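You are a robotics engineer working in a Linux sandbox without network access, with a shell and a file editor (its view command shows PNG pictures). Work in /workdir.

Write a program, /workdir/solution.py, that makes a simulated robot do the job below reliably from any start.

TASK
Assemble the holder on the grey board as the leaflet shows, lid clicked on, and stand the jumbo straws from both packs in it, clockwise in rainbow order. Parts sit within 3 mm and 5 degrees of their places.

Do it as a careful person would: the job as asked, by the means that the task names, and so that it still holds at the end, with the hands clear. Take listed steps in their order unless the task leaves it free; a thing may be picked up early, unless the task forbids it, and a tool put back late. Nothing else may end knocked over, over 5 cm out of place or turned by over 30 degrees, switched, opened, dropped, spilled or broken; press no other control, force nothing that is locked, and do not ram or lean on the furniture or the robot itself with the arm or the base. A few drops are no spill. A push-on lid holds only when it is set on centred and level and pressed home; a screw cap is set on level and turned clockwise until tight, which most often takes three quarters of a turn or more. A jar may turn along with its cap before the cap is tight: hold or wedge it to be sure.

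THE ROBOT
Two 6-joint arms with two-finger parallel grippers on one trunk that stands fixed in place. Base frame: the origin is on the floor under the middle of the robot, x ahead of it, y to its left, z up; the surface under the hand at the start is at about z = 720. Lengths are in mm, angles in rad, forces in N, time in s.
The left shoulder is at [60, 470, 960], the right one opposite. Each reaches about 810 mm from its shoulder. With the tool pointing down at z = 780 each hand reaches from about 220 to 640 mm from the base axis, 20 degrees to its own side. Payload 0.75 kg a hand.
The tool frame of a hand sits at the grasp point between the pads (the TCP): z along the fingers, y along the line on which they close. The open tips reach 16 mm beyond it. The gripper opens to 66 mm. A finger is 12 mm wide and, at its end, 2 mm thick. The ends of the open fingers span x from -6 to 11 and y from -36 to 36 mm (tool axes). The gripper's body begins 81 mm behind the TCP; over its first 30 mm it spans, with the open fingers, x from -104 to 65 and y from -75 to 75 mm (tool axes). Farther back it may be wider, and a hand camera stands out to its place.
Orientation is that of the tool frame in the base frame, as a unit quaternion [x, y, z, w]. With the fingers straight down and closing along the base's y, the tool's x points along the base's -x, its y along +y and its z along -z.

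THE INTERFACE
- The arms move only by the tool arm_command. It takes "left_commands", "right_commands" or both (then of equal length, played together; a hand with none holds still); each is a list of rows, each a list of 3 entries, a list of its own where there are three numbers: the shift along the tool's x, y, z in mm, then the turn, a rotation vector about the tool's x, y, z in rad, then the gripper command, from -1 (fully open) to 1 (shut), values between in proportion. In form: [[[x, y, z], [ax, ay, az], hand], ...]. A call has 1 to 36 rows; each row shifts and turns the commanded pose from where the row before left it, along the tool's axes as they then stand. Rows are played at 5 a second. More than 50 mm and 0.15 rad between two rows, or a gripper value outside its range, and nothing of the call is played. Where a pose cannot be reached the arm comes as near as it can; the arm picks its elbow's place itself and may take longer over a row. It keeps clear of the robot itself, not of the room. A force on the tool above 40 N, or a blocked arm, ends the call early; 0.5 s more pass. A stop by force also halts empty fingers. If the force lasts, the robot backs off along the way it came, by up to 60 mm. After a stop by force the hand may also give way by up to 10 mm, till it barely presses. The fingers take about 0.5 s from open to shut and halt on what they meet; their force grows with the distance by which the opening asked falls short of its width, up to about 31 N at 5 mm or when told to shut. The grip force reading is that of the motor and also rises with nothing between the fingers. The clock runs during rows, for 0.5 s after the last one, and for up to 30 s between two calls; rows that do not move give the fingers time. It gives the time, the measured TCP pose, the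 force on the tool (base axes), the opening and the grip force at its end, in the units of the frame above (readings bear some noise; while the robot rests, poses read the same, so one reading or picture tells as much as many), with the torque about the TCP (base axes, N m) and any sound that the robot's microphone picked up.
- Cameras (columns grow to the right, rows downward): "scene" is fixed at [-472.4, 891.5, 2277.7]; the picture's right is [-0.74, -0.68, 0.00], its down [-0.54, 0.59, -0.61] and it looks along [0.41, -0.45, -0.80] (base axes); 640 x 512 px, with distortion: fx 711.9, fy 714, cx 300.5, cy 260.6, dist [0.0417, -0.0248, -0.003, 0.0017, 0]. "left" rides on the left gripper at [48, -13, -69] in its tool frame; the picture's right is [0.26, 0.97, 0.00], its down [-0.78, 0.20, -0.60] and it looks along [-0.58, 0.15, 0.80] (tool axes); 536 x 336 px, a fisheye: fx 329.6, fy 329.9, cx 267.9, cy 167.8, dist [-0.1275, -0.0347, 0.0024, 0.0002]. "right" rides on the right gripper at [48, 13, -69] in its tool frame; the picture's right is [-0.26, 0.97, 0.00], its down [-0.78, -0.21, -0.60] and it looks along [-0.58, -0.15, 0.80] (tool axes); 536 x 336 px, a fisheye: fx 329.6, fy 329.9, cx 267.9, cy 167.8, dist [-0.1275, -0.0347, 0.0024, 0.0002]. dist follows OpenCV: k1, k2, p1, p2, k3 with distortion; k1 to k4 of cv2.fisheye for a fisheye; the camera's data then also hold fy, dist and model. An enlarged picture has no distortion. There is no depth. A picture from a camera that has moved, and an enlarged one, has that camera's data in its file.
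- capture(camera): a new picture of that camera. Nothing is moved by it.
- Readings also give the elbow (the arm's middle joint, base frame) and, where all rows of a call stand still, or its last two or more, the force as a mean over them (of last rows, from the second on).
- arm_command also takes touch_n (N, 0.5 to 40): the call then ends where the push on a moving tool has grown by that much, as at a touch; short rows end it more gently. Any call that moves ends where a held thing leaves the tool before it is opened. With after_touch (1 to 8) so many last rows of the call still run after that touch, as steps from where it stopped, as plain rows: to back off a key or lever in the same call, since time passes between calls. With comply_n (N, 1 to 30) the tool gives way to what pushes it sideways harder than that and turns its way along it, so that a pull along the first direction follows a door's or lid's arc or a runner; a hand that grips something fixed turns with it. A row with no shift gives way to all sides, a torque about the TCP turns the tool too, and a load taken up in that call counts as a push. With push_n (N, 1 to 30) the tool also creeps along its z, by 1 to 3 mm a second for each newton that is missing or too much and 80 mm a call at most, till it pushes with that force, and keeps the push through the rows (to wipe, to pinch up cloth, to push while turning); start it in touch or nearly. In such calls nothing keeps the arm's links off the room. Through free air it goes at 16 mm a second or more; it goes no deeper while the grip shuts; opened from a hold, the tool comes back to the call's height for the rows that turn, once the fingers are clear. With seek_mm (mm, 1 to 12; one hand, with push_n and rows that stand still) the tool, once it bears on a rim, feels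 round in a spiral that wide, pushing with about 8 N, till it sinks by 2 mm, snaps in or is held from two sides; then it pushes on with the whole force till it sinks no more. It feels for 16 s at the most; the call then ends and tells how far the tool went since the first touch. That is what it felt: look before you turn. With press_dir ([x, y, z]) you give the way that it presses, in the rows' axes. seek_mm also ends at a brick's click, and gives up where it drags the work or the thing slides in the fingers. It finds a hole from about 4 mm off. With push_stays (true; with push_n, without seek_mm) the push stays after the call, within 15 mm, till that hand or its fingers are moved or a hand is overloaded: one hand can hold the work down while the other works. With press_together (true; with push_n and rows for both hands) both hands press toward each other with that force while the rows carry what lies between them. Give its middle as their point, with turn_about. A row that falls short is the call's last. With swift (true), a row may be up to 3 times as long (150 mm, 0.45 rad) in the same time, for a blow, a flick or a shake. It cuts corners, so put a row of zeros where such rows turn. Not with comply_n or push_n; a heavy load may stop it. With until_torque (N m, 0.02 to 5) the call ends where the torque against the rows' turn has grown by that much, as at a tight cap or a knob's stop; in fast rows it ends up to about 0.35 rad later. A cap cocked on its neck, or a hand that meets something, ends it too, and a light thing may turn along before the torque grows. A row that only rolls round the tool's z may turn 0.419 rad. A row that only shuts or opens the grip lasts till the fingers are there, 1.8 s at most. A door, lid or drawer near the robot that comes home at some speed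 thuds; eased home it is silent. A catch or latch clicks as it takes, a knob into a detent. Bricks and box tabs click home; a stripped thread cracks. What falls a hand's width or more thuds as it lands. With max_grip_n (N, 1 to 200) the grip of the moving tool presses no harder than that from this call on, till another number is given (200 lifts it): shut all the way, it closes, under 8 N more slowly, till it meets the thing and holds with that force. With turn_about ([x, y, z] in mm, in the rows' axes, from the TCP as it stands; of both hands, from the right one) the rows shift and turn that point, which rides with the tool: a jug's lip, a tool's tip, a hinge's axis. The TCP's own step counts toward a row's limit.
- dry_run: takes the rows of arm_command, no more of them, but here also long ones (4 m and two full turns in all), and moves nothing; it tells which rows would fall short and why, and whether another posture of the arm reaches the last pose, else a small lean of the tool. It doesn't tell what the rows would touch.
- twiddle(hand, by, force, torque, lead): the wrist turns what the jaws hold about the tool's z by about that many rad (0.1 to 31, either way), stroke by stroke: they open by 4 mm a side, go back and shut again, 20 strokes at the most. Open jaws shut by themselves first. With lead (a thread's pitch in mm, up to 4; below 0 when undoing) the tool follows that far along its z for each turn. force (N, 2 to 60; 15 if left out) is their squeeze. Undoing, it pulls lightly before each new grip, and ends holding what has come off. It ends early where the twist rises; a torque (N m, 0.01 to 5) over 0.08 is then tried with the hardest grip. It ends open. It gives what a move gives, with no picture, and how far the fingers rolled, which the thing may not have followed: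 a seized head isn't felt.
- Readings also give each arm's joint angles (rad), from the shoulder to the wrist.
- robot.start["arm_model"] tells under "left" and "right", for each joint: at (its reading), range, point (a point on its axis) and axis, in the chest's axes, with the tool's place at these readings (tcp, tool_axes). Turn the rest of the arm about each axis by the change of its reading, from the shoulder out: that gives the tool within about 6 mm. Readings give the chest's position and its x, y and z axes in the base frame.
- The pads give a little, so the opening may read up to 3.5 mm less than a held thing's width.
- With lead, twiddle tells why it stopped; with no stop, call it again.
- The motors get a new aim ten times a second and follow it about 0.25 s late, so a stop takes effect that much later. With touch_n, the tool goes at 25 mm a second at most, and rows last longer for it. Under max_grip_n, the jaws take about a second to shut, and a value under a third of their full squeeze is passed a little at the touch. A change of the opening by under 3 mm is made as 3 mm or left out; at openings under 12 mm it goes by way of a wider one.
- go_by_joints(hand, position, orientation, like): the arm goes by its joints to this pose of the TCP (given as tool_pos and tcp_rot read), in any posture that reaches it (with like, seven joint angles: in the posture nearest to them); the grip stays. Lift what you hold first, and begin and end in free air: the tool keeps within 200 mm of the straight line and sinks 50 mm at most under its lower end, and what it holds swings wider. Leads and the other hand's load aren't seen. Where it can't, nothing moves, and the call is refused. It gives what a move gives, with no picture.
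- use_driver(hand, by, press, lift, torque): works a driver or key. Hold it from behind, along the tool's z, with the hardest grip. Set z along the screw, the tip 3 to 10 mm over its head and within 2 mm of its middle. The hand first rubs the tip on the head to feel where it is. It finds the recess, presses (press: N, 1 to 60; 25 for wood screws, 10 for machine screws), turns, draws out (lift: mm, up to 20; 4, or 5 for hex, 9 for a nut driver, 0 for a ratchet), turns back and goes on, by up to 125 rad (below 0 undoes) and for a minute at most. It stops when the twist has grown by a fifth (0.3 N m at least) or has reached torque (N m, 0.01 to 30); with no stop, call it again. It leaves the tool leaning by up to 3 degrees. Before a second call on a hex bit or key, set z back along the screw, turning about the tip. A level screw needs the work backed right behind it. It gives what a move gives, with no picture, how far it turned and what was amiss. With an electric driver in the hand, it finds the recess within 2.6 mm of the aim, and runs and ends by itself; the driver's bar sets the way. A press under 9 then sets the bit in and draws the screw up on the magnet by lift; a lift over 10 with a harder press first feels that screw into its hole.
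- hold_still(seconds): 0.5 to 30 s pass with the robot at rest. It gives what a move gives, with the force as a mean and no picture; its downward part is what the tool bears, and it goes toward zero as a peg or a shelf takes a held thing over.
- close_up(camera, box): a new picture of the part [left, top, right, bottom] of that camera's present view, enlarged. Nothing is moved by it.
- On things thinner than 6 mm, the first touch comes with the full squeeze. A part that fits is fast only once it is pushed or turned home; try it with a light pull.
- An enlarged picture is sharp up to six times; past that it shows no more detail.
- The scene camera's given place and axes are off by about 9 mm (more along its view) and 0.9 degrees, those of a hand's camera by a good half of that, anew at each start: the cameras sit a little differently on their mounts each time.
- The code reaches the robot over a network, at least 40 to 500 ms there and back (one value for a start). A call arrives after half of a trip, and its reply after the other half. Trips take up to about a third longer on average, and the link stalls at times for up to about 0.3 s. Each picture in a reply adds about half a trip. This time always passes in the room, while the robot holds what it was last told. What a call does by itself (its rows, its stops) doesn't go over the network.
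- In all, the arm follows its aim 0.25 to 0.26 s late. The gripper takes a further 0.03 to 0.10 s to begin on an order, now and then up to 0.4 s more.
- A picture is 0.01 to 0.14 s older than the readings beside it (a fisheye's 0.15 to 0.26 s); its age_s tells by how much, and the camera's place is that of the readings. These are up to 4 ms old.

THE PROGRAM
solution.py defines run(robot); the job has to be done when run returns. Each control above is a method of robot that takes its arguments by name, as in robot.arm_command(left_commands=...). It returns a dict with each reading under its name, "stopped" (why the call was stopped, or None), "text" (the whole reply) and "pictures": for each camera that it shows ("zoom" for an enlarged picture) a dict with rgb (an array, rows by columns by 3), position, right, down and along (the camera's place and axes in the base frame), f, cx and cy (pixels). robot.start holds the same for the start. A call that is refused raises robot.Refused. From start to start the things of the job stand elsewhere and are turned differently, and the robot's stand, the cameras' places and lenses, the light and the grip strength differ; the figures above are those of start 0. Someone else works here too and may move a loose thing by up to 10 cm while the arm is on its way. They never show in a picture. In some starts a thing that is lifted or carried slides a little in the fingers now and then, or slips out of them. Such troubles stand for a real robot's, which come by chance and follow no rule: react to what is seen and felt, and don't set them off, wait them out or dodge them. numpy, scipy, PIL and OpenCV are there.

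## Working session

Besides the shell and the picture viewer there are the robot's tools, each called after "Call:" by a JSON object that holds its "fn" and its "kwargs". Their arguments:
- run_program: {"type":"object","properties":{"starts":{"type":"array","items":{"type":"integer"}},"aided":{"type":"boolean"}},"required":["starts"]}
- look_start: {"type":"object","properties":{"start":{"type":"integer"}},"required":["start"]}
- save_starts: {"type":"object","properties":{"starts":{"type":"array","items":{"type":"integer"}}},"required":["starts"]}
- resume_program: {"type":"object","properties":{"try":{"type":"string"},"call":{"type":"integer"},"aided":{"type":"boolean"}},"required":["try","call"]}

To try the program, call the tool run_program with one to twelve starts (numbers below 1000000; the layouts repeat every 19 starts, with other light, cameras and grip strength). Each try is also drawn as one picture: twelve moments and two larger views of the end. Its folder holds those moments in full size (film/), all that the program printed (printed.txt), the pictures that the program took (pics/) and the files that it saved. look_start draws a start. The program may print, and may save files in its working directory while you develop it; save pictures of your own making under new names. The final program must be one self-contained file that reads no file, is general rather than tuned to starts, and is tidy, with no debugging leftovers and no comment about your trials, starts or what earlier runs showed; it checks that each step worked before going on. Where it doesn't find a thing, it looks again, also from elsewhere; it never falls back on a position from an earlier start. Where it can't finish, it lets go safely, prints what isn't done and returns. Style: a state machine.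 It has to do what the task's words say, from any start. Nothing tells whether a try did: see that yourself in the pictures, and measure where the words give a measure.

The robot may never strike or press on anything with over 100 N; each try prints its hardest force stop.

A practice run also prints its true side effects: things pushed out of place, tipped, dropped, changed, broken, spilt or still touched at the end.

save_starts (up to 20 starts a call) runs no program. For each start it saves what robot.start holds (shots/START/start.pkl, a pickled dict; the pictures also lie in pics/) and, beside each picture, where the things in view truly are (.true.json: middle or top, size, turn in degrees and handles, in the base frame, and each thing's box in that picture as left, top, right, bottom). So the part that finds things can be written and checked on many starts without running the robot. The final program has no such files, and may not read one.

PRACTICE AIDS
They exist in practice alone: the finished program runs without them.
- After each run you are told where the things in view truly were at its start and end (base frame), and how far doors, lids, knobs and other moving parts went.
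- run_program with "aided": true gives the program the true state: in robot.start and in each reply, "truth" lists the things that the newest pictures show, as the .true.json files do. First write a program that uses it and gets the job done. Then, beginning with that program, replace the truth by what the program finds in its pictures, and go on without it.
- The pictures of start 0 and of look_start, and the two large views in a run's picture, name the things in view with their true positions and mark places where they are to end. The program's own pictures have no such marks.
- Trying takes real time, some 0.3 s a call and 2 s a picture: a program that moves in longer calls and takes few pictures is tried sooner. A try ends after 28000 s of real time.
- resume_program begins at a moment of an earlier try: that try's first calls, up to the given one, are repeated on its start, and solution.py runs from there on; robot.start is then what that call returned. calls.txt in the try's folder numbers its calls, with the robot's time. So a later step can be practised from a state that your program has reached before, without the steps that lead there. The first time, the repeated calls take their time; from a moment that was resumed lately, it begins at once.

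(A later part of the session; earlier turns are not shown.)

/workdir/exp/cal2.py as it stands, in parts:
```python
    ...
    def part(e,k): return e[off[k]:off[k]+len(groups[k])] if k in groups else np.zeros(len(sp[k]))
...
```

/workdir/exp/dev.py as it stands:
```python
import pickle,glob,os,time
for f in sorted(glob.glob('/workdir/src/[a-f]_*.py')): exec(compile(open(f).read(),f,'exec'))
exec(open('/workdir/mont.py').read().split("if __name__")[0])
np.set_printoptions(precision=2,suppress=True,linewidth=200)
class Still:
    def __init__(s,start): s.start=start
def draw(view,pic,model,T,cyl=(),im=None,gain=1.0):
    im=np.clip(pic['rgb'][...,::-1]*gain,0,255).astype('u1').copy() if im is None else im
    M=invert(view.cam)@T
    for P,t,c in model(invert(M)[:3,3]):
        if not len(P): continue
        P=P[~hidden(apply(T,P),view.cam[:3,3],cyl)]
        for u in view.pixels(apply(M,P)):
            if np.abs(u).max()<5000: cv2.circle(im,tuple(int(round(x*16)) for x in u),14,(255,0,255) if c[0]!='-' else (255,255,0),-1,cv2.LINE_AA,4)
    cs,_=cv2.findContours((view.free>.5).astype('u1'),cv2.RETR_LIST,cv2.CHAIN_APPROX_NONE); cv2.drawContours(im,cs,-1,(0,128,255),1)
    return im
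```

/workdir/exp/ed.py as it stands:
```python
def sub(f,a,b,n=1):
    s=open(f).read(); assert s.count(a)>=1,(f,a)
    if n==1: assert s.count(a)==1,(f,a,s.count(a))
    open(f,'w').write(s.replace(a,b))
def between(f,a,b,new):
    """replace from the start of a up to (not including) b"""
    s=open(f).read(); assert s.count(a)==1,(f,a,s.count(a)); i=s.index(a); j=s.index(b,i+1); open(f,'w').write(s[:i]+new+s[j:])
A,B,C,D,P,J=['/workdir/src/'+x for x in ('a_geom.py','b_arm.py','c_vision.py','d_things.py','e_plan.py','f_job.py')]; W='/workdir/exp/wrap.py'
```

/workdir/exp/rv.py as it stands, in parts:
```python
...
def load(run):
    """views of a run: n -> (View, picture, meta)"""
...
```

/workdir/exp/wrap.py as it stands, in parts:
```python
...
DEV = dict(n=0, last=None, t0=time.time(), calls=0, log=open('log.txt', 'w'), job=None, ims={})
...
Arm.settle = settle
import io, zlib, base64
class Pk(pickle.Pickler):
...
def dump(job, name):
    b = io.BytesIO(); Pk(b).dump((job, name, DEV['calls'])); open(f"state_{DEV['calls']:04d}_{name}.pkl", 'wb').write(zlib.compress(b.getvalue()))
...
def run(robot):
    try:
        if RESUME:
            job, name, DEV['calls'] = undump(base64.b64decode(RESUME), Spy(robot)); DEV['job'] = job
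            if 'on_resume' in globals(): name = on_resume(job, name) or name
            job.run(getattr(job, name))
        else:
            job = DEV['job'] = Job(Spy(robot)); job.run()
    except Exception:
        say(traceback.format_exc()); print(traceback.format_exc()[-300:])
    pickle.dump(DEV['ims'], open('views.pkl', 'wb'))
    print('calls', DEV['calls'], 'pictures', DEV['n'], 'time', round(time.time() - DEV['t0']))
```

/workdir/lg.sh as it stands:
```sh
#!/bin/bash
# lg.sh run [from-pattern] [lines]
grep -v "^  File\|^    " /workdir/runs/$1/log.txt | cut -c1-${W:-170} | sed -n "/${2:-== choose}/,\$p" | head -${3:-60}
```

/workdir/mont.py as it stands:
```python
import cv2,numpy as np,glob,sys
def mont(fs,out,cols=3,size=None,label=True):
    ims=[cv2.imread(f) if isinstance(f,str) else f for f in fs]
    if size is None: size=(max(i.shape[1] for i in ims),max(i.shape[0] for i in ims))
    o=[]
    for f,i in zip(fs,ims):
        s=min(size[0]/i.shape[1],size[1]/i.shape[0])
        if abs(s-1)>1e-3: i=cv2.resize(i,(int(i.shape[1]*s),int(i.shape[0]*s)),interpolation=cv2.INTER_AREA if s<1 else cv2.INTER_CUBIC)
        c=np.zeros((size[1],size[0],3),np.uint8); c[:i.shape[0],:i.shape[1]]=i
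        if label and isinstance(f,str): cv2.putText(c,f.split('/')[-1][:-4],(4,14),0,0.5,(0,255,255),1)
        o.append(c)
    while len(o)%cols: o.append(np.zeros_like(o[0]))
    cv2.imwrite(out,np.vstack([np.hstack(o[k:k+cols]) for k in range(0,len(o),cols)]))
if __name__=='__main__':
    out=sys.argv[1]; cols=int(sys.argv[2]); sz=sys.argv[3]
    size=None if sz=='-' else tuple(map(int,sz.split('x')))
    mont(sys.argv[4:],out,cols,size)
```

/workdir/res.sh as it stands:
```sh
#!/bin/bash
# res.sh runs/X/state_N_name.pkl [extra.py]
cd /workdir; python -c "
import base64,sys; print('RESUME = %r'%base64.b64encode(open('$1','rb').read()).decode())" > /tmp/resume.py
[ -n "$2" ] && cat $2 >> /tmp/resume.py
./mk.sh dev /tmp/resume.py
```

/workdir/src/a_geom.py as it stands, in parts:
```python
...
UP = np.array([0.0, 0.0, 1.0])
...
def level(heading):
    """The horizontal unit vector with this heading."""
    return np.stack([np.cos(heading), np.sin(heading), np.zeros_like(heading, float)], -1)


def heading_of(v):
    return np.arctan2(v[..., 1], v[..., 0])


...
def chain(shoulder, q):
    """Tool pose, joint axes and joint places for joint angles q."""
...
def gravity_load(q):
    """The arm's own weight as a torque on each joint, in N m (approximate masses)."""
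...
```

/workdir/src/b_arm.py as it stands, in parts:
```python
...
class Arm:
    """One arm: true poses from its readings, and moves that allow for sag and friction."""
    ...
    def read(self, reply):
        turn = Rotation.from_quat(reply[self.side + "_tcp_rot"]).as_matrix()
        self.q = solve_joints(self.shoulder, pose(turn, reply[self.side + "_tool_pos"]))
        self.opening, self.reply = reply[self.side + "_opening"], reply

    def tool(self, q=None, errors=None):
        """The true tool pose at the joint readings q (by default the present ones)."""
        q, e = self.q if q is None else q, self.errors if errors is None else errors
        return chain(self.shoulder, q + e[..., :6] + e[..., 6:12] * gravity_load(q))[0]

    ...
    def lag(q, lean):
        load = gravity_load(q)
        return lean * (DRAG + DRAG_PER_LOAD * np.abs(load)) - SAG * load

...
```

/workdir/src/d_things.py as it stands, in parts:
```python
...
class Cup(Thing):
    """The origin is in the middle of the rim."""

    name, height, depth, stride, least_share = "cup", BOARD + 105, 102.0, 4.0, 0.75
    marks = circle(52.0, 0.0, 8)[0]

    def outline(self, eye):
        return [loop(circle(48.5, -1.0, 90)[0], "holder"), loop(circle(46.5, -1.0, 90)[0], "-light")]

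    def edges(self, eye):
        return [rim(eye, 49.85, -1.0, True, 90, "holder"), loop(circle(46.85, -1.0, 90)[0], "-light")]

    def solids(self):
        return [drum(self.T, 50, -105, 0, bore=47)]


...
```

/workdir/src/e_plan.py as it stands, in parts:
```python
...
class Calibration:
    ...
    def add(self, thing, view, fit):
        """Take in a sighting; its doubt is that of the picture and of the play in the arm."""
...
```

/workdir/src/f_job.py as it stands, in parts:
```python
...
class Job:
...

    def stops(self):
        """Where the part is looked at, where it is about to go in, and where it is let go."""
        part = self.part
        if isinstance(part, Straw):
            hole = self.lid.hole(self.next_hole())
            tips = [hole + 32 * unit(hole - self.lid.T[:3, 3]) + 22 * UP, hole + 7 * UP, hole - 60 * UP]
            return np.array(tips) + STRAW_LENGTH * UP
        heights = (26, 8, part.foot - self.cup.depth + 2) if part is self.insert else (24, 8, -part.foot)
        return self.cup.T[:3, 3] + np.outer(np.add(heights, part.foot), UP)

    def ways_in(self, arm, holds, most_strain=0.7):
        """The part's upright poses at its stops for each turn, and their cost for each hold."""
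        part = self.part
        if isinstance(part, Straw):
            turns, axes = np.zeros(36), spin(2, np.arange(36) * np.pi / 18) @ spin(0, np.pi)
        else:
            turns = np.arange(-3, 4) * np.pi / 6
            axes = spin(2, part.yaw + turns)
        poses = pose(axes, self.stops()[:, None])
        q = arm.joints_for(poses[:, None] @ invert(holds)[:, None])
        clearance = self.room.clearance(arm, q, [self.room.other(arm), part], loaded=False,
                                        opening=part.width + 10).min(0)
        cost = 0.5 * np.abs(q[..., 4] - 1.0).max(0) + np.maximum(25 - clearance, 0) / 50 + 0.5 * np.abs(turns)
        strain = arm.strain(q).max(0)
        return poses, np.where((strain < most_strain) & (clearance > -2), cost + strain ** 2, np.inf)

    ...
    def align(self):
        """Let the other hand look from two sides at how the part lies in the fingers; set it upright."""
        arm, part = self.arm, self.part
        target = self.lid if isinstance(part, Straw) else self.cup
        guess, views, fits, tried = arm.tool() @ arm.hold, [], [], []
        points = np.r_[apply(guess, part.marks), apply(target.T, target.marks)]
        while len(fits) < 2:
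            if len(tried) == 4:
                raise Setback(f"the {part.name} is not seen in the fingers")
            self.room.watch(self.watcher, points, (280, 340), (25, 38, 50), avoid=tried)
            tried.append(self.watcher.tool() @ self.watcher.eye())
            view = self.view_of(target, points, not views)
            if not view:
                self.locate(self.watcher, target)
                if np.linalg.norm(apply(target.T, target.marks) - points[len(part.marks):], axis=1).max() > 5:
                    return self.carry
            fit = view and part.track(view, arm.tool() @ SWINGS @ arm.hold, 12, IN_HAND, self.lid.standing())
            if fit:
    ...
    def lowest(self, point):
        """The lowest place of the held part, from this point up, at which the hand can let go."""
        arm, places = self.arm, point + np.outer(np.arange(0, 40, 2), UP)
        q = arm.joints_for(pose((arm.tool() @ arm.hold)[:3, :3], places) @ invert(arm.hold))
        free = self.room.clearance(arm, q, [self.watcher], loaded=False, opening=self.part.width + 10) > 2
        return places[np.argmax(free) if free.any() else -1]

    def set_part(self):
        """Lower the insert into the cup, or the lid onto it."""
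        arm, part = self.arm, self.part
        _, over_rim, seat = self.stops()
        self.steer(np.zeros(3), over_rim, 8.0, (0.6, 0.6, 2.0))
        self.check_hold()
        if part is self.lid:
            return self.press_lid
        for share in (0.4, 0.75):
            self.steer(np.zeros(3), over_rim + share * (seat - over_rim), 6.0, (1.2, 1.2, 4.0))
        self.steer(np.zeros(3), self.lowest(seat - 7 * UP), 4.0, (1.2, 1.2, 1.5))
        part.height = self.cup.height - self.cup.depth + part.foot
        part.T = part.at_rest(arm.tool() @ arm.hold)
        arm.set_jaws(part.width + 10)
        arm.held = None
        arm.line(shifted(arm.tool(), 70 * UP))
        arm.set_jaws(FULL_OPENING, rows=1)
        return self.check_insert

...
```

View /workdir/v/m.png

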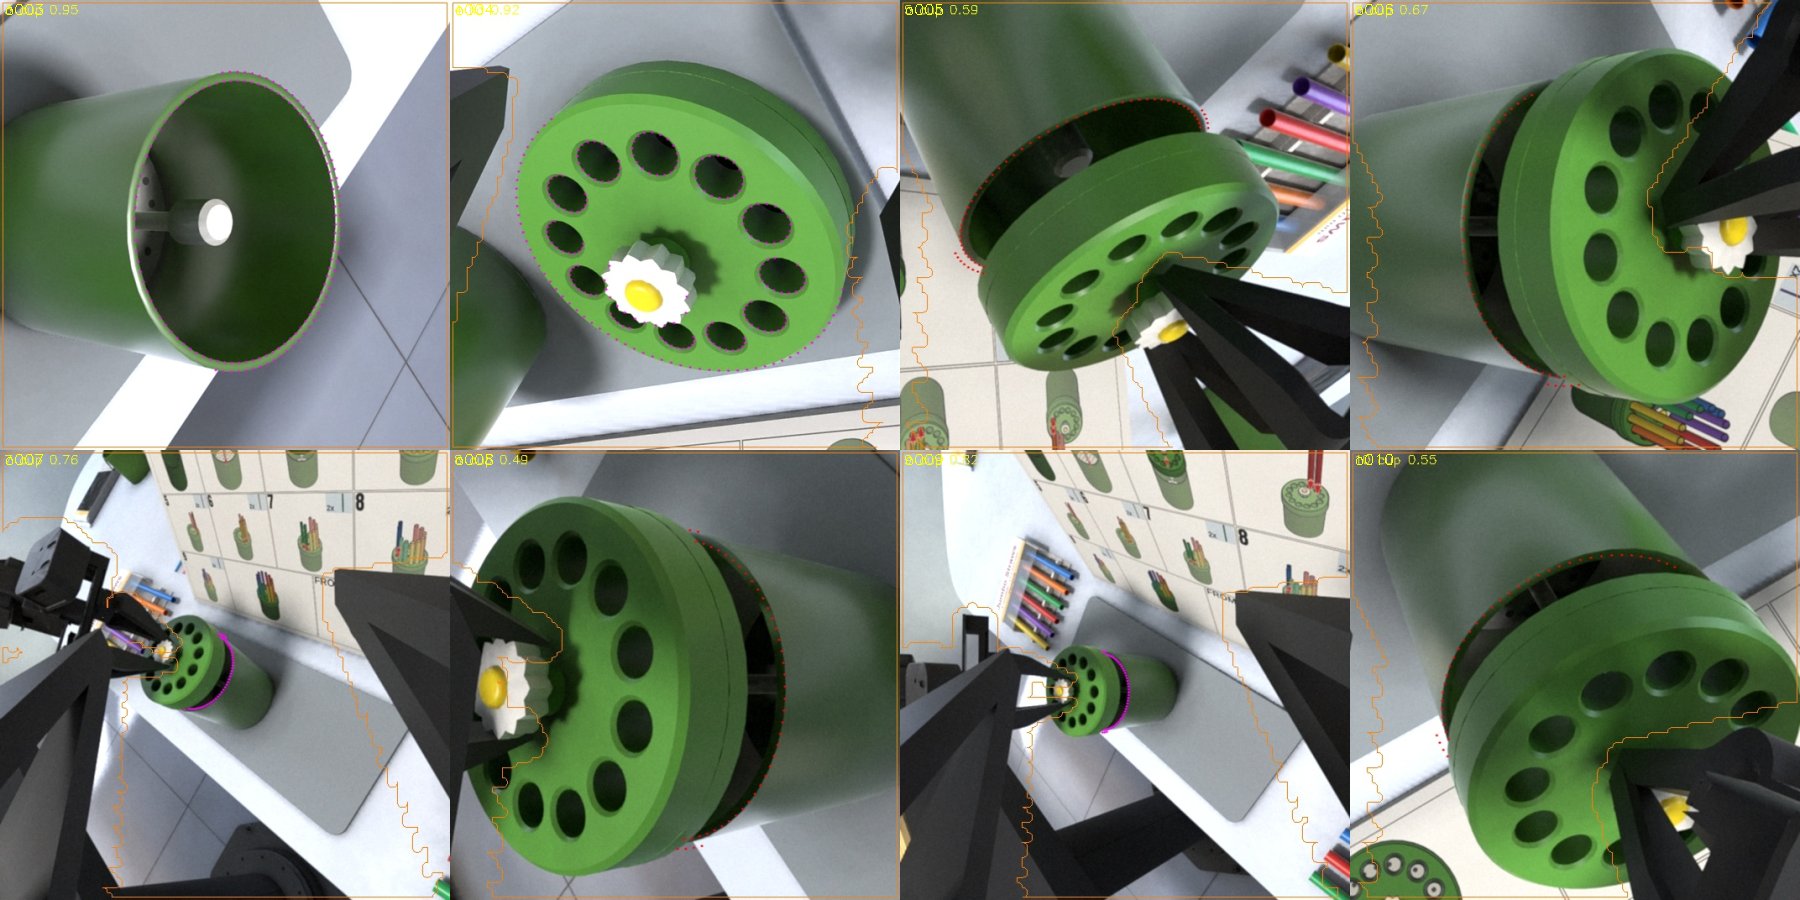

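```bash
cd /workdir; python - <<'E'
exec(open('/workdir/exp/ed.py').read())
sub(J,'def stops(self):','def stops(self, arm):')
sub(J,'''        heights = (26, 8, part.foot - self.cup.depth + 2) if part is self.insert else (24, 8, -part.foot)
        return self.cup.T[:3, 3] + np.outer(np.add(heights, part.foot), UP)
''','''        rim = self.cup.T[:3, 3] + part.foot * UP
        seat = -self.cup.depth if part is self.insert else -15
        return np.array([rim + 35 * UP + 45 * level(heading_of(arm.shoulder - rim)), rim + 8 * UP, rim + seat * UP])
''')
sub(J,'self.stops()[:, None]','self.stops(arm)[:, None]')
sub(J,'_, over_rim, seat = self.stops()','_, over_rim, seat = self.stops(arm)')
sub(J,'self.lowest(seat - 7 * UP)','self.lowest(seat)')
sub(D,'BOARD + 105, 102.0','BOARD + 105, 100.0')
sub(J,'(280, 340), (25, 38, 50), avoid=tried','(280, 340), (25, 33, 42), avoid=tried')
sub(W,'''import io, zlib''','''_send = Arm.send
MOVES = []
def send(self, rows, **o):
    q0 = self.q.copy()
    try: _send(self, rows, **o)
    finally:
        r = self.reply
        MOVES.append(dict(call=DEV['calls'], side=self.side, q0=q0, q=self.q.copy(), aim=self.aim.copy(), lean=self.lean.copy(), rows=len(rows), o=o, open=self.opening, held=self.held and self.held.name,
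                          F=r[self.side + '_contact_force'], M=r[self.side + '_torque'], grip=r[self.side + '_finger_force'], T=self.tool()))
Arm.send = send
import io, zlib''')
sub(W,"    pickle.dump(DEV['ims'], open('views.pkl', 'wb'))","    pickle.dump(DEV['ims'], open('views.pkl', 'wb')); pickle.dump(MOVES, open('moves.pkl', 'wb'))")
E
ls runs/015_start7/*.pkl; ./res.sh runs/015_start7/state_0168_carry.pkl; sed -n 166,170p runs/015_start7/calls.txt
```

```text
runs/015_start7/state_0127_align.pkl
runs/015_start7/state_0134_set_part.pkl
runs/015_start7/state_0151_check_insert.pkl
runs/015_start7/state_0151_choose.pkl
runs/015_start7/state_0151_pick_part.pkl
runs/015_start7/state_0168_carry.pkl
runs/015_start7/state_0170_align.pkl
runs/015_start7/views.pkl
1624 solution.py
166 343.0 s arm_command
167 344.6 s arm_command
168 346.6 s arm_command
169 349.4 s arm_command
170 352.4 s arm_command
```

Call:
{"fn": "resume_program", "kwargs": {"try": "015_start7", "call": 168}}

```text
start 7: the program ran to its end; ended at 1528 s after 661 calls; force stops 0; side effects: sh purple1 is still touched; picture: runs/016_start7/film.png
truly, at the start (base frame, mm): straw holder middle [470.0, -40.0, 778.0], turned -92.0 degrees; drain insert middle [465.0, -175.0, 770.0], turned -92.0 degrees; jumbo straw middle [425.0, 308.0, 737.0], turned 88.0 degrees; jumbo straw middle [453.0, 308.0, 737.0], turned 88.0 degrees; jumbo straw middle [481.0, 307.0, 737.0], turned 88.0 degrees; jumbo straw middle [509.0, 306.0, 737.0], turned 88.0 degrees; jumbo straw middle [537.0, 305.0, 737.0], turned 88.0 degrees; jumbo straw middle [565.0, 305.0, 737.0], turned 88.0 degrees; jumbo straw middle [417.0, -418.0, 737.0], turned -87.0 degrees; jumbo straw middle [445.0, -417.0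, 737.0], turned -87.0 degrees; jumbo straw middle [473.0, -416.0, 737.0], turned -87.0 degrees; jumbo straw middle [501.0, -415.0, 737.0], turned -87.0 degrees; jumbo straw middle [529.0, -413.0, 737.0], turned -87.0 degrees; jumbo straw middle [557.0, -412.0, 737.0], turned -87.0 degrees; holder lid middle [474.0, 97.0, 746.0], turned -92.0 degrees; parts board middle [470.0, -40.0, 723.0], turned -92.0 degrees
truly, at the end (base frame, mm): straw holder middle [468.0, -41.0, 778.0], turned -92.0 degrees; drain insert middle [469.0, -40.0, 775.0], turned -91.0 degrees; jumbo straw middle [449.0, -71.0, 844.0], turned -10.0 degrees; jumbo straw middle [505.0, 18.0, 979.0], turned -91.0 degrees; jumbo straw middle [503.0, -42.0, 844.0], turned -91.0 degrees; jumbo straw middle [431.0, -41.0, 844.0], turned -100.0 degrees; jumbo straw middle [485.0, -73.0, 844.0], turned -31.0 degrees; jumbo straw middle [451.0, -10.0, 844.0], turned -109.0 degrees; jumbo straw middle [438.0, -22.0, 844.0], turned 9.0 degrees; jumbo straw middle [499.0, -59.0, 844.0], turned -1.0 degrees; jumbo straw middle [469.0, -4.0, 844.0], turned 90.0 degrees; jumbo straw middle [436.0, -58.0, 844.0], turned 90.0 degrees; jumbo straw middle [529.0, -414.0, 737.0], turned 101.0 degrees; jumbo straw middle [467.0, -78.0, 844.0], turned 99.0 degrees; holder lid middle [468.0, -41.0, 844.0], turned -92.0 degrees; straw holder leaflet middle [675.0, -50.0, 853.0], turned -90.0 degrees
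"solution.py", line 1040, in run
    state = state()
  File "solution.py", line 1589, in inner
    r = fn(self)
  File "solution.py", line 1366, in align
    raise Setback(f"the {part.name} is not seen in the fingers")
<run_path>.Setback: the purple straw of the left pack is not seen in the fingers

calls 829 pictures 87 time 1105
```

```bash
cd /workdir; W=150 ./lg.sh 016_start7 "== carry" 95
```

```text
[168] == carry lid t=65
[170] == align lid t=68
[173]   v1 right cup: ok share 0.95 n 88 at [467.9 -37.4 831.4] off [-0.1  0.2 -0.   1.   1.4 -0.4]
[173]   v1 right track lid: ok share 0.92 n 130 at [439.1  -0.2 887.2] off [0.1 0.5 1.  1.5 1.1 0. ] 0.1s
[176]   v2 right cup: ok share 0.86 n 123 at [467.7 -37.2 831.1] off [ 0.2  0.  -0.   0.1 -0.2  0.1]
[176]   v2 right track lid: ok share 0.62 n 85 at [436.2   0.4 887.5] off [-0.6  1.6  1.6  1.  -1.8  0.3] 0.1s
[176]   fit/fuse v[1, 2] share 0.74 n 210 off [ 0.4 -0.8 -0.3 -0.4  0.1 -0.6]
[177] == set_part lid t=84
[179]   settle True in 1: [ 0.5 -0.4  2.8] -> [ 0.1 -0.   0.9]
[179] == press_lid lid t=87
[180]   press [ 0.1 -0.1 21.6] [ 4.2 -5.4  1.7] 25.3 
[181]   press [-0.5  0.9 18.4] [-7.9  8.2 -1.3] 25.3 
[182]   press [ 0.4 -1.3 17. ] [-2.1  2.5  2.7] 25.3 
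[183]   press [ 0.9 -1.5 16.7] [-2.2  0.6  6.8] 25.3 
[184]   press [ 0.8 -1.5 16.7] [ 3.5 -3.7  8.5] 25.3 
[185]   press [ 0.3 -0.7 16.8] [-3.1  3.6  7.7] 25.3 
[186]   press [ 0.1 -0.8 16.7] [-5.2  7.6  7.3] 25.3 
[187]   press [ 0.5 -1.2 16.6] [ 1.4 -2.2 11.4] 25.3 
[188]   press [ 1.1 -1.6 16.3] [-5.   5.5 14.3] 25.3 
[189]   TEXT heard: snap
[189]   press [ 0.6 -1.4 15.3] [-3.2  1.9 13.6] 25.3 
[190]   press [ 0.6 -1.4 15.1] [ 2.5 -3.  18.2] 25.3 
[191]   press [ 0.7 -1.4 15.2] [ 2.3 -3.3 19.1] 25.3 
[192]   press [ 0.7 -1.5 15.1] [-0.2 -1.1 20.4] 25.3 
[193]   press [ 0.6 -1.2 15.1] [-2.   1.4 20.4] 25.3 
[194]   press [ 0.4 -1.1 14.9] [-2.1  0.7 19.3] 25.3 
[195]   press [ 0.3 -0.9 14.9] [-3.9  2.8 21.7] 25.3 
[195] time: 392.1
left_tool_pos: [467.2, -38.0, 871.4]
left_tcp_rot: [0.502, 0.832, -0.134, 0.193]
left_contact_force: [-3.9, 2.8, 21.7]
left_torque: [-0.21, -0.08, 0.01]
left_opening: 25.3
left_finger_force: 26.9
left_joint angles: [0.853, 0.876, 0.0, 0.887, 0.168, 0.929, -0.304]
left_elbow: [236.0, 268.1, 1107.0]
right_tool_pos: [575.9, -140.4, 928.4]
right_tcp_rot: [0.771, 0.278, 0.136, -0.556]
right_contact_force: [-1.6, -0.7, 1.6]
right_torque: [-0.01, 0.01, 0.01]
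right_opening: 65.8
right_finger_force: 0.1
right_joint angles: [0.26, 0.902, 0.0, 1.014, 1.285, 1.314, 2.272]
right_elbow: [323.1, -400.0, 1098.9]
left joints allow a turn about the tool's z of: [2.618, -3.316]
chest position: [-0.2, -0.2, 959.8]
chest axes: [[1.0, 0.0, 0.0003], [0.0, 1.0, 0.0001], [-0.0003, -0.0001, 1.0]]
[199] == check_lid lid t=120
[202]   v3 left lid: ok share 0.95 n 303 at [468.  -36.3 846.5] off [-0.2 -0.2 -0.8 -2.  -0.3  0.6]
[205]   v4 left lid: ok share 0.94 n 222 at [468.5 -36.1 846.3] off [-0.   0.1  0.2 -0.2  0.6 -0.2]
[205] == choose lid t=129
[205] == draw_straw red straw of the left pack t=129
[211]   v5 left left pack: ok share 0.99 n 453 at [488.6 206.3 735. ] off [ 0.6  0.1 -0.  -0.7  0.5 -2. ]
[211]   fit/straw_in_pack v[5] share 1.00 n 79 off [ 0.1 -0.  -0.  -0.   0.1 -1.6]
[214]   settle True in 0: [ 0.9  0.3 -0.3] -> [ 0.9  0.3 -0.3]
[215]   settle True in 0: [ 1.  -0.8  0.3] -> [ 1.  -0.8  0.3]
[216]   settle True in 0: [-0.5  0.3 -0.3] -> [-0.5  0.3 -0.3]
[218]   settle True in 0: [ 0.4 -0.3  1.7] -> [ 0.4 -0.3  1.7]
[219]   settle True in 0: [ 0.3 -1.9 -0.7] -> [ 0.3 -1.9 -0.7]
[221]   settle True in 1: [ 2.3 -0.7 -0.2] -> [-0.2  0.6 -0.1]
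[222]   settle True in 0: [-0.8 -0.6  0.6] -> [-0.8 -0.6  0.6]
[223]   settle True in 0: [-0.3  0.5  0.7] -> [-0.3  0.5  0.7]
[224] == carry red straw of the left pack t=160
[226] == align red straw of the left pack t=166
[229]   v6 right lid: ok share 0.99 n 225 at [468.3 -35.7 845.9] off [ 0.2  0.2  0.5 -0.3 -0.3 -0.4]
[229]   v6 right track red straw of t: ok share 1.00 n 124 at [ 540.7  -32.8 1080.1] off [ 2.3 -2.5 -0.   5.8  5.  -3.4] 0.1s
[232]   v7 right lid: ok share 0.98 n 261 at [468.7 -36.6 846.1] off [ 0.1 -0.1 -0.   0.9  0.4 -0.2]
[232]   v7 right track red straw of t: ok share 1.00 n 123 at [ 541.9  -40.7 1078.6] off [ 1.8  0.4 -0.  -2.1  6.3 -1.8] 0.1s
[232]   fit/fuse v[6, 7] share 1.00 n 247 off [-0.  -0.  -0.  -0.  -0.  -0.2]
[233] == stand_straw red straw of the left pack t=180
[237]   settle True in 3: [ 1.5 -2.   2.8] -> [ 0.6 -0.3  0.5]
[239]   v8 right lid: ok share 0.99 n 251 at [468.9 -36.7 845.7] off [ 0.1 -0.  -0.   0.9  0.6 -0.6]
[239]   fit/stand_straw v[8] share 0.71 n 48 off [ 0.1  0.  -0.  -0.3 -1.2  0.5]
[248]   settle False in 8: [ 1.   2.4 -2. ] -> [-0.6  1.  -5. ]
[249]   settle True in 0: [-0.   0.5 -1.9] -> [-0.   0.5 -1.9]
[251]   v9 right lid: ok share 0.96 n 240 at [468.3 -36.5 846.3] off [ 0.1 -0.  -0.   0.8 -0.  -0. ]
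[252]   settle True in 0: [1.8 1.6 2.2] -> [1.8 1.6 2.2]
[254]   settle True in 1: [ 2.1 -0.6  1.6] -> [ 1.  -0.4  1.9]
[257] == check_straw red straw of the left pack t=207
[259] == choose red straw of the left pack t=208
[259] == draw_straw red straw of the right pack t=208
[263]   v11 right right pack: ok share 0.99 n 394 at [ 483.8 -307.   736.3] off [ 0.  -0.3 -0.1 -0.2  0.4 -0.7]
[263]   fit/straw_in_pack v[11] share 1.00 n 53 off [-0.2 -0.   0.  -0.  -0.   0.2]
[267]   settle True in 1: [ 1.9 -0.2  0.1] -> [-0.6  0.6  1.1]
[269]   settle True in 1: [-2.2 -1.4 -1.8] -> [0.4 0.4 0.6]
[272]   settle True in 2: [2.6 1.  2.2] -> [-0.4  0.5  0. ]
[274]   settle True in 0: [-1.3 -0.7 -1.3] -> [-1.3 -0.7 -1.3]
[276]   settle True in 1: [3.3 2.4 1.1] -> [-0.1 -0.5 -0.4]
[277]   settle True in 0: [ 1.5  0.7 -0.4] -> [ 1.5  0.7 -0.4]
[278]   settle True in 0: [0.4 0.1 0.3] -> [0.4 0.1 0.3]
[279]   settle True in 0: [-0.2  1.9 -0. ] -> [-0.2  1.9 -0. ]
[280] == carry red straw of the right pack t=238
[282] == align red straw of the right pack t=247
[285]   v12 left lid: ok share 0.93 n 225 at [468.7 -36.1 846.5] off [-0.1 -0.1 -0.6  0.3  0.4  0.1]
[285]   v12 left track red straw of t: ok share 0.95 n 89 at [ 526.4  -73.9 1071.1] off [ 1.5 -4.8  0.  -1.1  0.5  5.9] 0.1s
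```

```bash
cd /workdir; W=150 ./lg.sh 016_start7 "== draw_straw purple" 40; grep -c "settle False" runs/016_start7/log.txt; grep -c "settle True" runs/016_start7/log.txt; ls runs/016_start7/film | head -20
```

```text
[755] == draw_straw purple straw of the left pack t=969
[759]   v70 left left pack: ok share 1.00 n 155 at [487.  206.3 734.5] off [ 0.6 -0.1 -0.1  0.3 -0.1 -2.5]
[759]   fit/straw_in_pack v[70] share 0.99 n 78 off [-0.2 -0.  -0.  -0.   0.  -1.6]
[763]   settle True in 1: [-0.7  1.8 -2.3] -> [0.2 1.1 0.5]
[765]   settle True in 1: [ 0.5 -1.9  0.8] -> [-0.8 -0.9 -0.4]
[766]   settle True in 0: [0.3 0.8 0.5] -> [0.3 0.8 0.5]
[768]   settle True in 0: [-0.5  0.1 -1.7] -> [-0.5  0.1 -1.7]
[769]   settle True in 0: [-0.5 -0.7 -0.3] -> [-0.5 -0.7 -0.3]
[770]   settle True in 0: [-0.5 -1.9  0.2] -> [-0.5 -1.9  0.2]
[771]   settle True in 0: [-0.1 -1.   0.1] -> [-0.1 -1.   0.1]
[772]   settle True in 0: [-1.7 -1.7 -0.4] -> [-1.7 -1.7 -0.4]
[773] == carry purple straw of the left pack t=999
[775] == align purple straw of the left pack t=1004
[778]   v71 right lid: ok share 0.97 n 38 at [467.9 -36.4 845.9] off [ 0.1  0.2  0.2  0.2 -0.5 -0.4]
[778]   v71 right track purple straw o: ok share 0.95 n 118 at [ 504.2   35.1 1078.5] off [-0.6 -6.9 -0.1  9.1 -0.9 -5.2] 0.1s
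[781]   v72 right lid: ok share 1.00 n 38 at [466.9 -36.2 845.7] off [-0.1  0.1  1.  -0.2 -0.9 -0.6]
[781]   v72 right track purple straw o: ok share 1.00 n 125 at [ 502.4   23.9 1076.5] off [-0.  -6.1 -0.  -2.1 -2.6 -3.2] 0.1s
[781]   fit/fuse v[71, 72] share 0.99 n 232 off [ 0.1  0.1  0.   0.5 -0.2  3.2]
[782] == carry purple straw of the left pack t=1021
[783] == align purple straw of the left pack t=1022
[786]   v73 right lid: ok share 1.00 n 38 at [467.  -35.9 845.8] off [-0.1  0.1  1.  -0.5 -0.9 -0.5]
[786]   v73 right track purple straw o: ok share 1.00 n 125 at [ 506.8   18.8 1075. ] off [ 0.5  1.2 -0.  -2.4  0.7  1.5] 0.1s
[789]   v74 right lid: BAD share 0.82 n 27 at [468.4 -35.7 845.9] off [-0.1  0.1  1.2 -0.2  1.4 -0.4]
[792]   v75 right lid: BAD share 1.00 n 26 at [468.5 -35.6 845.9] off [ 0.1  0.1  0.1 -0.3  1.4 -0.4]
[795]   v76 right lid: ok share 0.96 n 45 at [468.1 -36.6 845.9] off [ 0.   0.   0.2  0.7  1.1 -0.4]
[798]   v77 right lid: BAD share 0.77 n 27 at [468.8 -37.2 845.7] off [ 0.2 -0.  -1.7  0.7  0.8 -0.6]
[801]   v78 right lid: ok share 0.90 n 46 at [468.1 -36.4 846.2] off [ 0.1  0.  -2.5 -0.2  0.  -0.1]
[804]   v79 right lid: ok share 0.78 n 62 at [467.8 -37.  845.9] off [ 0.1 -0.   2.1  0.7 -0.3 -0.5]
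[808]   v80 right lid: BAD share 1.00 n 15 at [468.3 -37.  845.3] off [ 0.1 -0.  -1.8 -0.1  0.6 -0.5]
[811]   v81 right lid: BAD share 1.00 n 24 at [468.4 -37.  845.9] off [ 0.2 -0.  -0.6 -0.   0.7 -0.4]
[814]   v82 right lid: ok share 0.92 n 36 at [468.8 -35.8 845.9] off [ 0.1  0.   1.2 -1.2  1.  -0.4]
[817]   v83 right lid: ok share 0.87 n 62 at [467.7 -36.8 845.4] off [ 0.1 -0.1 -1.4  0.9 -1.1 -0.9]
[820]   v84 right lid: BAD share 0.94 n 16 at [468.5 -35.1 845.1] off [ 0.   0.2  0.  -1.7  0.8 -0.3]
[823]   v85 right lid: BAD share 1.00 n 23 at [468.4 -36.7 846.3] off [ 0.2  0.2  0.3 -0.1  0.7  0. ]
[826]   v86 right lid: ok share 0.87 n 39 at [468.3 -36.1 846. ] off [ 0.1 -0.  -1.9 -0.6  0.6 -0.3]
[829]   v87 right lid: ok share 0.97 n 34 at [467.  -36.6 846.1] off [-0.1  0.1  2.2  0.5 -1.3 -0.2]
[829]   SETBACK the purple straw of the left pack is not seen in the fingers
[829] Traceback (most recent call last):
<run_path>.Setback: the purple straw of the left pack is not seen in the fingers

5
135
00_272s.png
01_321s.png
02_376s.png
03_441s.png
04_523s.png
05_617s.png
06_723s.png
07_847s.png
08_992s.png
09_1161s.png
10_1361s.png
11_1528s.png
```

```bash
cd /workdir; python mont.py v/m.png 4 450x450 runs/016_start7/o0{01,02,06,08,09,71,74,80}.jpg
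```

```text
(no output)
```

View /workdir/runs/016_start7/film.png

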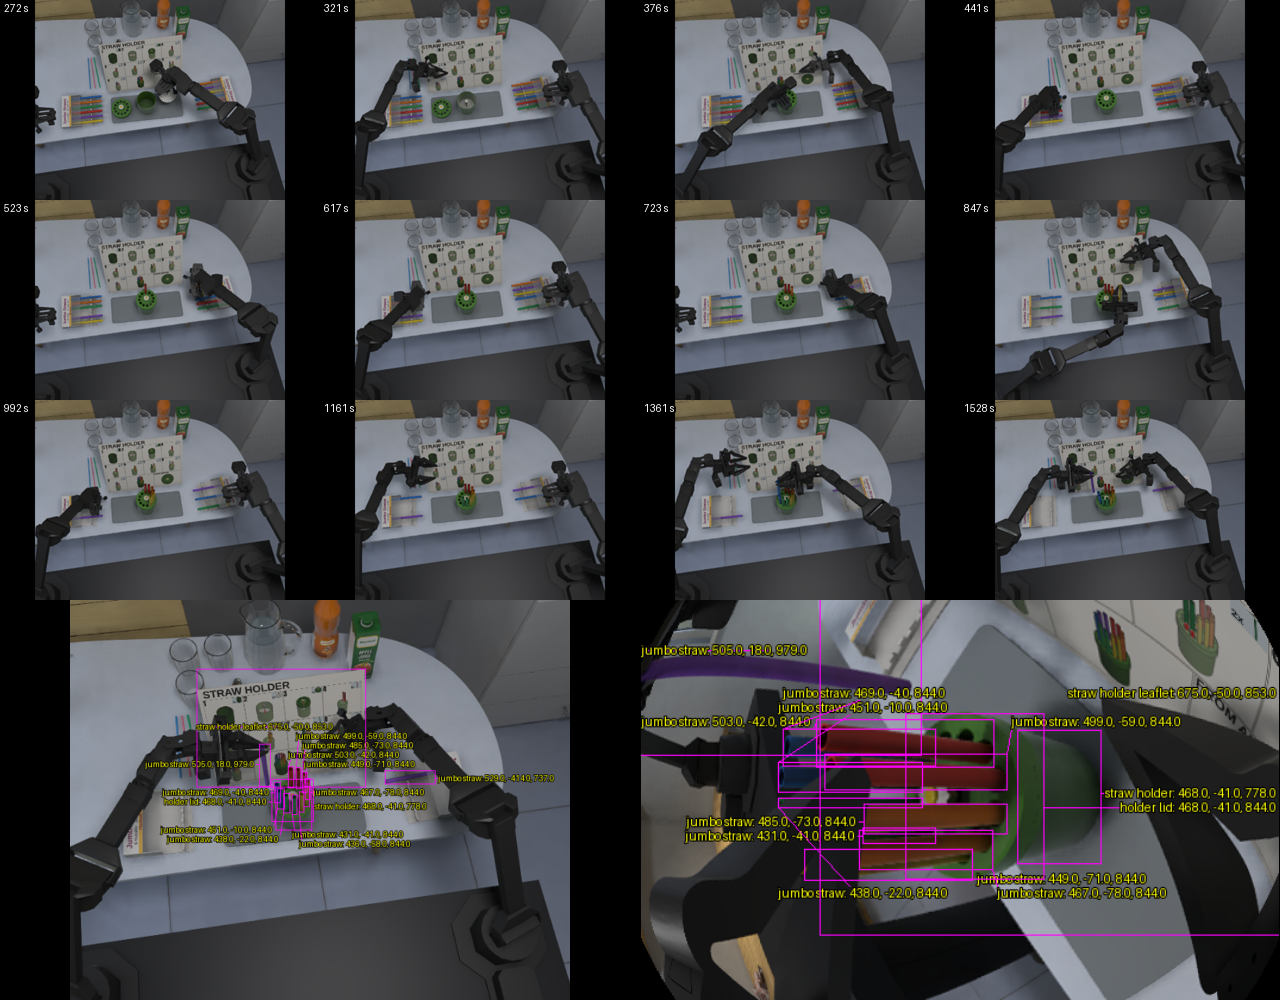

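View /workdir/v/m.png

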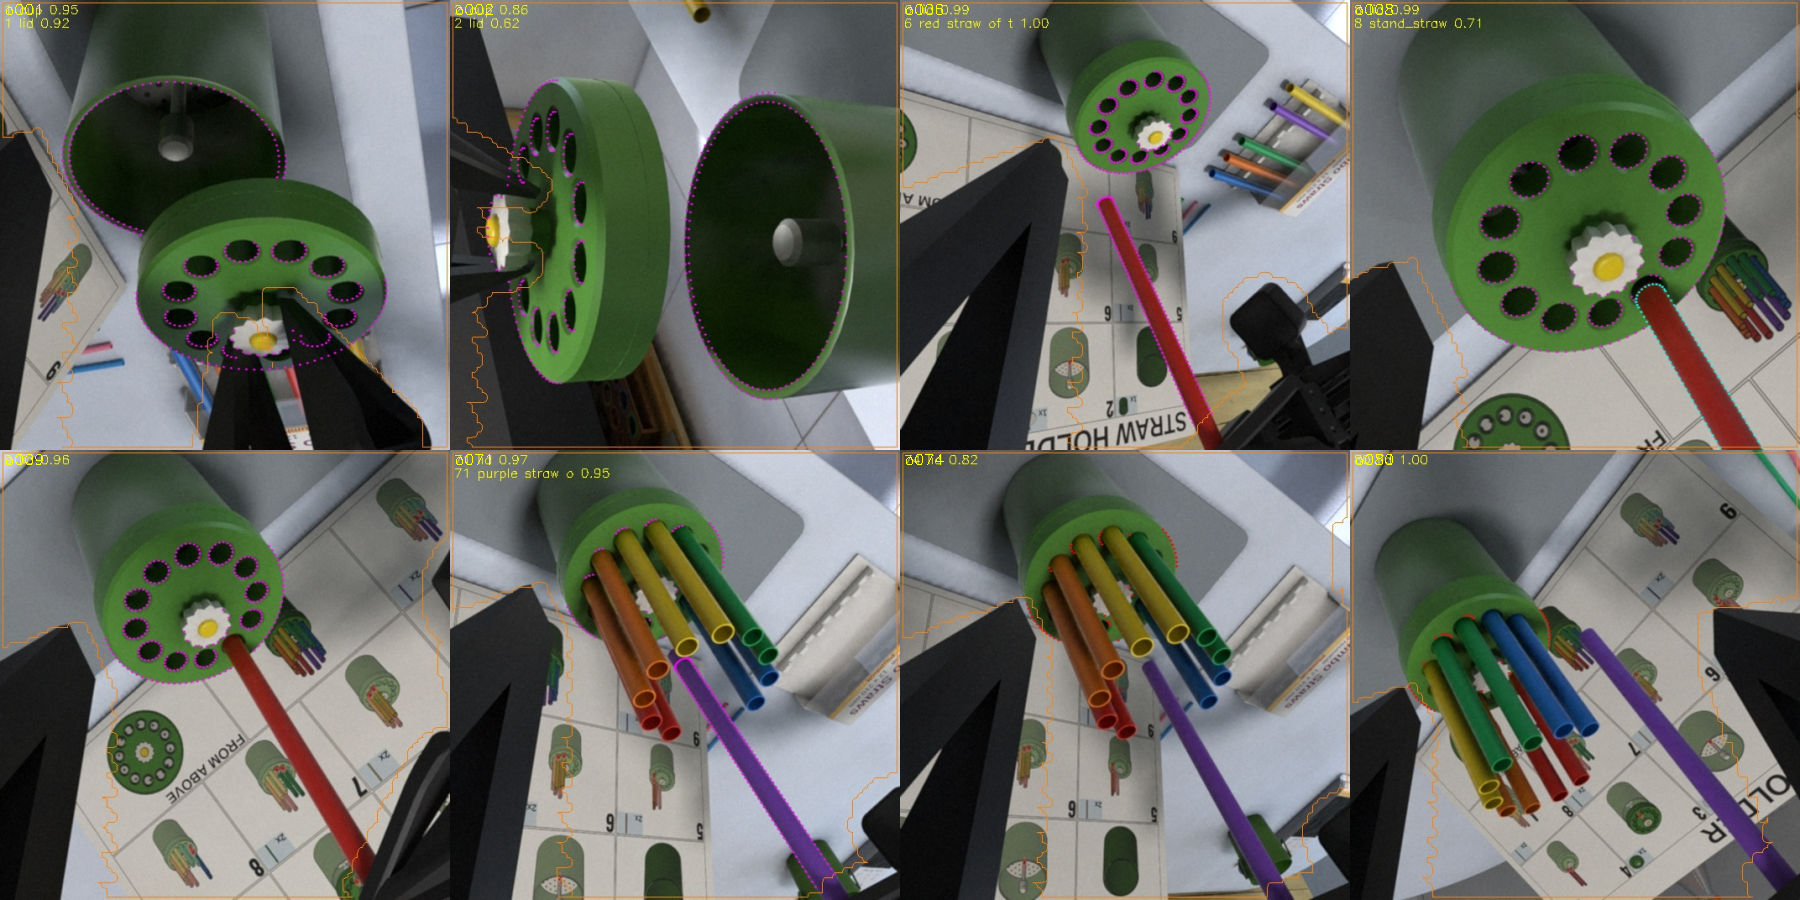

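```bash
cd /workdir; cat > exp/mv.py <<'E'
import sys
exec(open('/workdir/exp/dev.py').read())
run=sys.argv[1]; M=pickle.load(open(f'/workdir/runs/{run}/moves.pkl','rb'))
for side,sg in (('left',1),('right',-1)):
    m=[x for x in M if x['side']==side]; q=np.array([x['q'] for x in m]); e=np.array([x['aim'] for x in m])-q; dq=q-np.array([x['q0'] for x in m])
    T,ax,pl=chain(np.zeros(3),q); F=np.array([x['F'] for x in m]); Mo=np.array([x['M'] for x in m])
    tau=((np.cross(T[:,None,:3,3]-pl,F[:,None])/1000+Mo[:,None])*ax).sum(-1); load=gravity_load(q); lean=np.array([x['lean'] for x in m])
    print(side,len(m))
    for j in range(6):
        A=np.c_[-tau[:,j],load[:,j],np.ones(len(q))]; c=np.linalg.lstsq(A,e[:,j],rcond=None)[0]; r=e[:,j]-A@c
        ok=(np.abs(dq[:,j])>0.004)&(np.sign(dq[:,j])==lean[:,j])&np.array([x['held']!='lid' for x in m])
        B=np.c_[lean[:,j],lean[:,j]*np.abs(load[:,j]),load[:,j],np.ones(len(q))][ok]; d=np.linalg.lstsq(B,e[ok,j],rcond=None)[0]
        print(f' j{j+1} e~tau,load,1: {c*1e3} res {r.std()*1e3:.2f} | e~lean,lean*load,load,1: {d*1e3} res {(e[ok,j]-B@d).std()*1e3:.2f} n {ok.sum()}  model res {(e-Arm.lag(q,lean))[ok,j].std()*1e3:.2f}')
if len(sys.argv)>2:
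    np.set_printoptions(precision=1); a,b=map(int,sys.argv[2:4]); last={}
    for x in M:
        if a<=x['call']<=b and x['side'] in last: print(x['call'],x['side'][0],x['rows'],'daim',(x['aim']-last[x['side']])*1e3,'dq',(x['q']-x['q0'])*1e3,'e',(x['aim']-x['q'])*1e3,x['lean'],x['T'][:3,3])
        last[x['side']]=x['aim']
E
python exp/mv.py 016_start7 234 254 | cut -c1-230
```

```text
left 259
 j1 e~tau,load,1: [ 0.36  0.   -1.9 ] res 3.58 | e~lean,lean*load,load,1: [ 2.45  0.    0.   -2.85] res 2.37 n 90  model res 2.54
 j2 e~tau,load,1: [  4.7   -0.17 -18.36] res 11.53 | e~lean,lean*load,load,1: [ 5.95  0.88 -1.62 -8.75] res 4.59 n 141  model res 4.91
 j3 e~tau,load,1: [ 4.13 -6.51 23.24] res 8.26 | e~lean,lean*load,load,1: [ 7.7  -0.01 -5.31 16.95] res 7.43 n 168  model res 8.16
 j4 e~tau,load,1: [-2.17 -7.01 -0.38] res 4.98 | e~lean,lean*load,load,1: [ 2.73  0.1  -6.43 -1.24] res 4.72 n 129  model res 5.07
 j5 e~tau,load,1: [0.75 5.29 2.79] res 5.90 | e~lean,lean*load,load,1: [ 3.39 -1.83  3.87  1.35] res 5.20 n 147  model res 6.16
 j6 e~tau,load,1: [2.23 0.   0.57] res 6.53 | e~lean,lean*load,load,1: [ 2.79 -0.   -0.    0.67] res 5.99 n 157  model res 6.59
right 220
 j1 e~tau,load,1: [0.17 0.   1.11] res 3.38 | e~lean,lean*load,load,1: [1.2  0.   0.   2.38] res 3.28 n 110  model res 3.29
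 j2 e~tau,load,1: [  7.55   1.48 -19.54] res 10.53 | e~lean,lean*load,load,1: [ 0.83  1.4  -1.17 -1.49] res 4.84 n 156  model res 5.22
 j3 e~tau,load,1: [ 5.02 -2.81 -5.27] res 8.55 | e~lean,lean*load,load,1: [ 8.24  0.27 -2.24 -8.54] res 7.57 n 157  model res 8.69
 j4 e~tau,load,1: [-2.36 -9.14 -2.05] res 4.64 | e~lean,lean*load,load,1: [ 3.01 -0.84 -8.57 -2.14] res 3.95 n 150  model res 4.14
 j5 e~tau,load,1: [-0.5  -3.39  1.81] res 7.36 | e~lean,lean*load,load,1: [ 3.12  8.99 -2.06  2.38] res 6.44 n 154  model res 7.33
 j6 e~tau,load,1: [16.03  0.    2.26] res 6.26 | e~lean,lean*load,load,1: [2.05 0.   0.   2.42] res 6.27 n 154  model res 6.59
234 l 8 daim [-26.9 -96.9 246.6 -94.9  -3.  168.5] dq [ -25.3 -101.8  261.3  -93.3   -2.4  171.1] e [ -3.1 -37.9  -3.8  -8.4   0.5   3.1] [-1. -1.  1. -1. -1.  1.] [ 505.2  -27.5 1042.9]
235 l 1 daim [ -1.5  34.7 -30.1  11.4  -4.5 -16.8] dq [-1.5  1.5 -8.7  2.5 -0.5 -3.2] e [ -3.1  -4.7 -25.2   0.6  -3.5 -10.5] [-1.  1. -1.  1. -1. -1.] [ 505.2  -28.7 1044.9]
236 l 1 daim [ 0.1  3.3 -6.1  1.8 -0.5 -3.3] dq [-0.1  5.  -9.  -2.   0.6  1.8] e [ -2.9  -6.4 -22.3   4.3  -4.5 -15.6] [-1.  1. -1.  1. -1. -1.] [ 506.2  -29.5 1045.6]
237 l 1 daim [  0.9 -34.7  21.   -5.2   2.9   6.1] dq [-0.  -3.1  4.   4.6 -2.9 -8.7] e [ -1.9 -38.1  -5.3  -5.5   1.2  -0.7] [-0.7 -1.   1.  -0.4 -0.3  1. ] [ 505.9  -29.1 1045.1]
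240 l 2 daim [ 3.5 35.   2.7 -9.9  7.2 18.6] dq [ -0.9   6.   -1.  -12.2   7.   19.5] e [ 2.5 -9.1 -1.6 -3.2  1.4 -1.7] [ 0.2  1.   1.  -1.   1.   1. ] [ 505.4  -29.9 1044. ]
241 l 1 daim [ 5.8  0.3  6.3 -2.   5.9  6.5] dq [ 7.9  2.2  5.  -1.7  7.2  4.4] e [  0.4 -10.9  -0.3  -3.5   0.1   0.4] [ 1.  1.  1. -1.  1.  1.] [ 507.9  -26.2 1041.4]
242 l 1 daim [-5.3 -6.6  1.5 -1.8 -4.6  1.5] dq [-0.3  0.4  1.7  0.7 -0.6 -0.6] e [ -4.6 -17.9  -0.5  -6.   -3.9   2.5] [-0.5  0.6  1.  -1.  -0.3  1. ] [ 507.7  -26.3 1040.4]
243 l 1 daim [ -3.5  -3.6 -15.3   3.8  -4.8  -5.9] dq [-3.5 -2.   3.1 -0.4 -6.9  0.4] e [ -4.6 -19.5 -18.9  -1.7  -1.8  -3.7] [-1.   0.4 -1.   0.1 -1.  -1. ] [ 506.9  -27.6 1040. ]
244 l 1 daim [-0.6  3.9 -8.1  5.7 -2.3 -8.8] dq [-0.7 -0.3 -0.2 -0.  -0.7 -0.3] e [ -4.6 -15.3 -26.8   4.   -3.3 -12.2] [-1.   0.6 -1.   1.  -1.  -1. ] [ 506.7  -27.9 1040.2]
245 l 1 daim [ 0.   5.8 -7.6  4.2 -1.5 -8.1] dq [  0.    1.5 -17.    6.9  -1.8 -13.5] e [ -4.6 -11.  -17.3   1.3  -3.   -6.8] [-1.  1. -1.  1. -1. -1.] [ 508.   -28.8 1044.8]
246 l 1 daim [  0.4 -22.9  25.  -10.5   5.   14. ] dq [ 0.2  1.4 11.9 -0.4 -1.5  5.2] e [ -4.4 -35.3  -4.2  -8.8   3.5   2. ] [-0.9 -0.4  1.  -1.   0.3  1. ] [ 507.6  -28.2 1039.1]
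247 l 1 daim [ -1.5  -3.2 -19.9   8.8  -5.6 -11.8] dq [-0.9 -3.   0.6 -0.4 -2.  -4.7] e [ -5.1 -35.5 -24.7   0.4  -0.2  -5.1] [-1.  -0.6 -1.   1.  -1.  -1. ] [ 507.3  -28.4 1040.7]
248 l 1 daim [  0.1  27.4 -11.1   4.9  -1.7  -9.3] dq [ -0.4  -0.7 -18.7  10.4   2.  -13.6] e [ -4.6  -7.3 -17.1  -5.1  -3.9  -0.7] [-1.  1. -1.  1. -1. -1.] [ 507.5  -29.5 1047.1]
249 l 11 daim [  2.1  21.4  41.1 -34.4  16.4  60.4] dq [ -0.2  21.   22.5 -23.7  10.9  51.2] e [ -2.3  -6.9   1.5 -15.8   1.7   8.4] [-0.6  1.   1.  -1.   1.   1. ] [ 506.5  -29.3 1029.1]
252 l 6 daim [  3.2  48.9  24.9 -42.9  21.9  81.5] dq [ -0.9  54.6  23.9 -48.   23.4  86.1] e [  1.8 -12.6   2.4 -10.7   0.2   3.8] [ 0.2  1.   1.  -1.   1.   1. ] [505.5 -29.8 993.7]
253 l 7 daim [  4.2  74.4   1.1 -38.   26.4  85.3] dq [  4.1  73.9  10.3 -43.2  27.5  85.3] e [  1.9 -12.1  -6.7  -5.4  -0.8   3.9] [ 1.   1.   0.5 -1.   1.   1. ] [506.3 -27.6 951.2]
254 l 1 daim [  2.2   3.3 -19.8   9.2  -1.6 -11. ] dq [ 0.7  3.1 -4.3 -0.4 -0.1  0.2] e [  3.4 -11.9 -22.2   4.2  -2.3  -7.3] [ 1.   1.  -1.   1.   0.5 -1. ] [507.2 -27.7 950.9]
```

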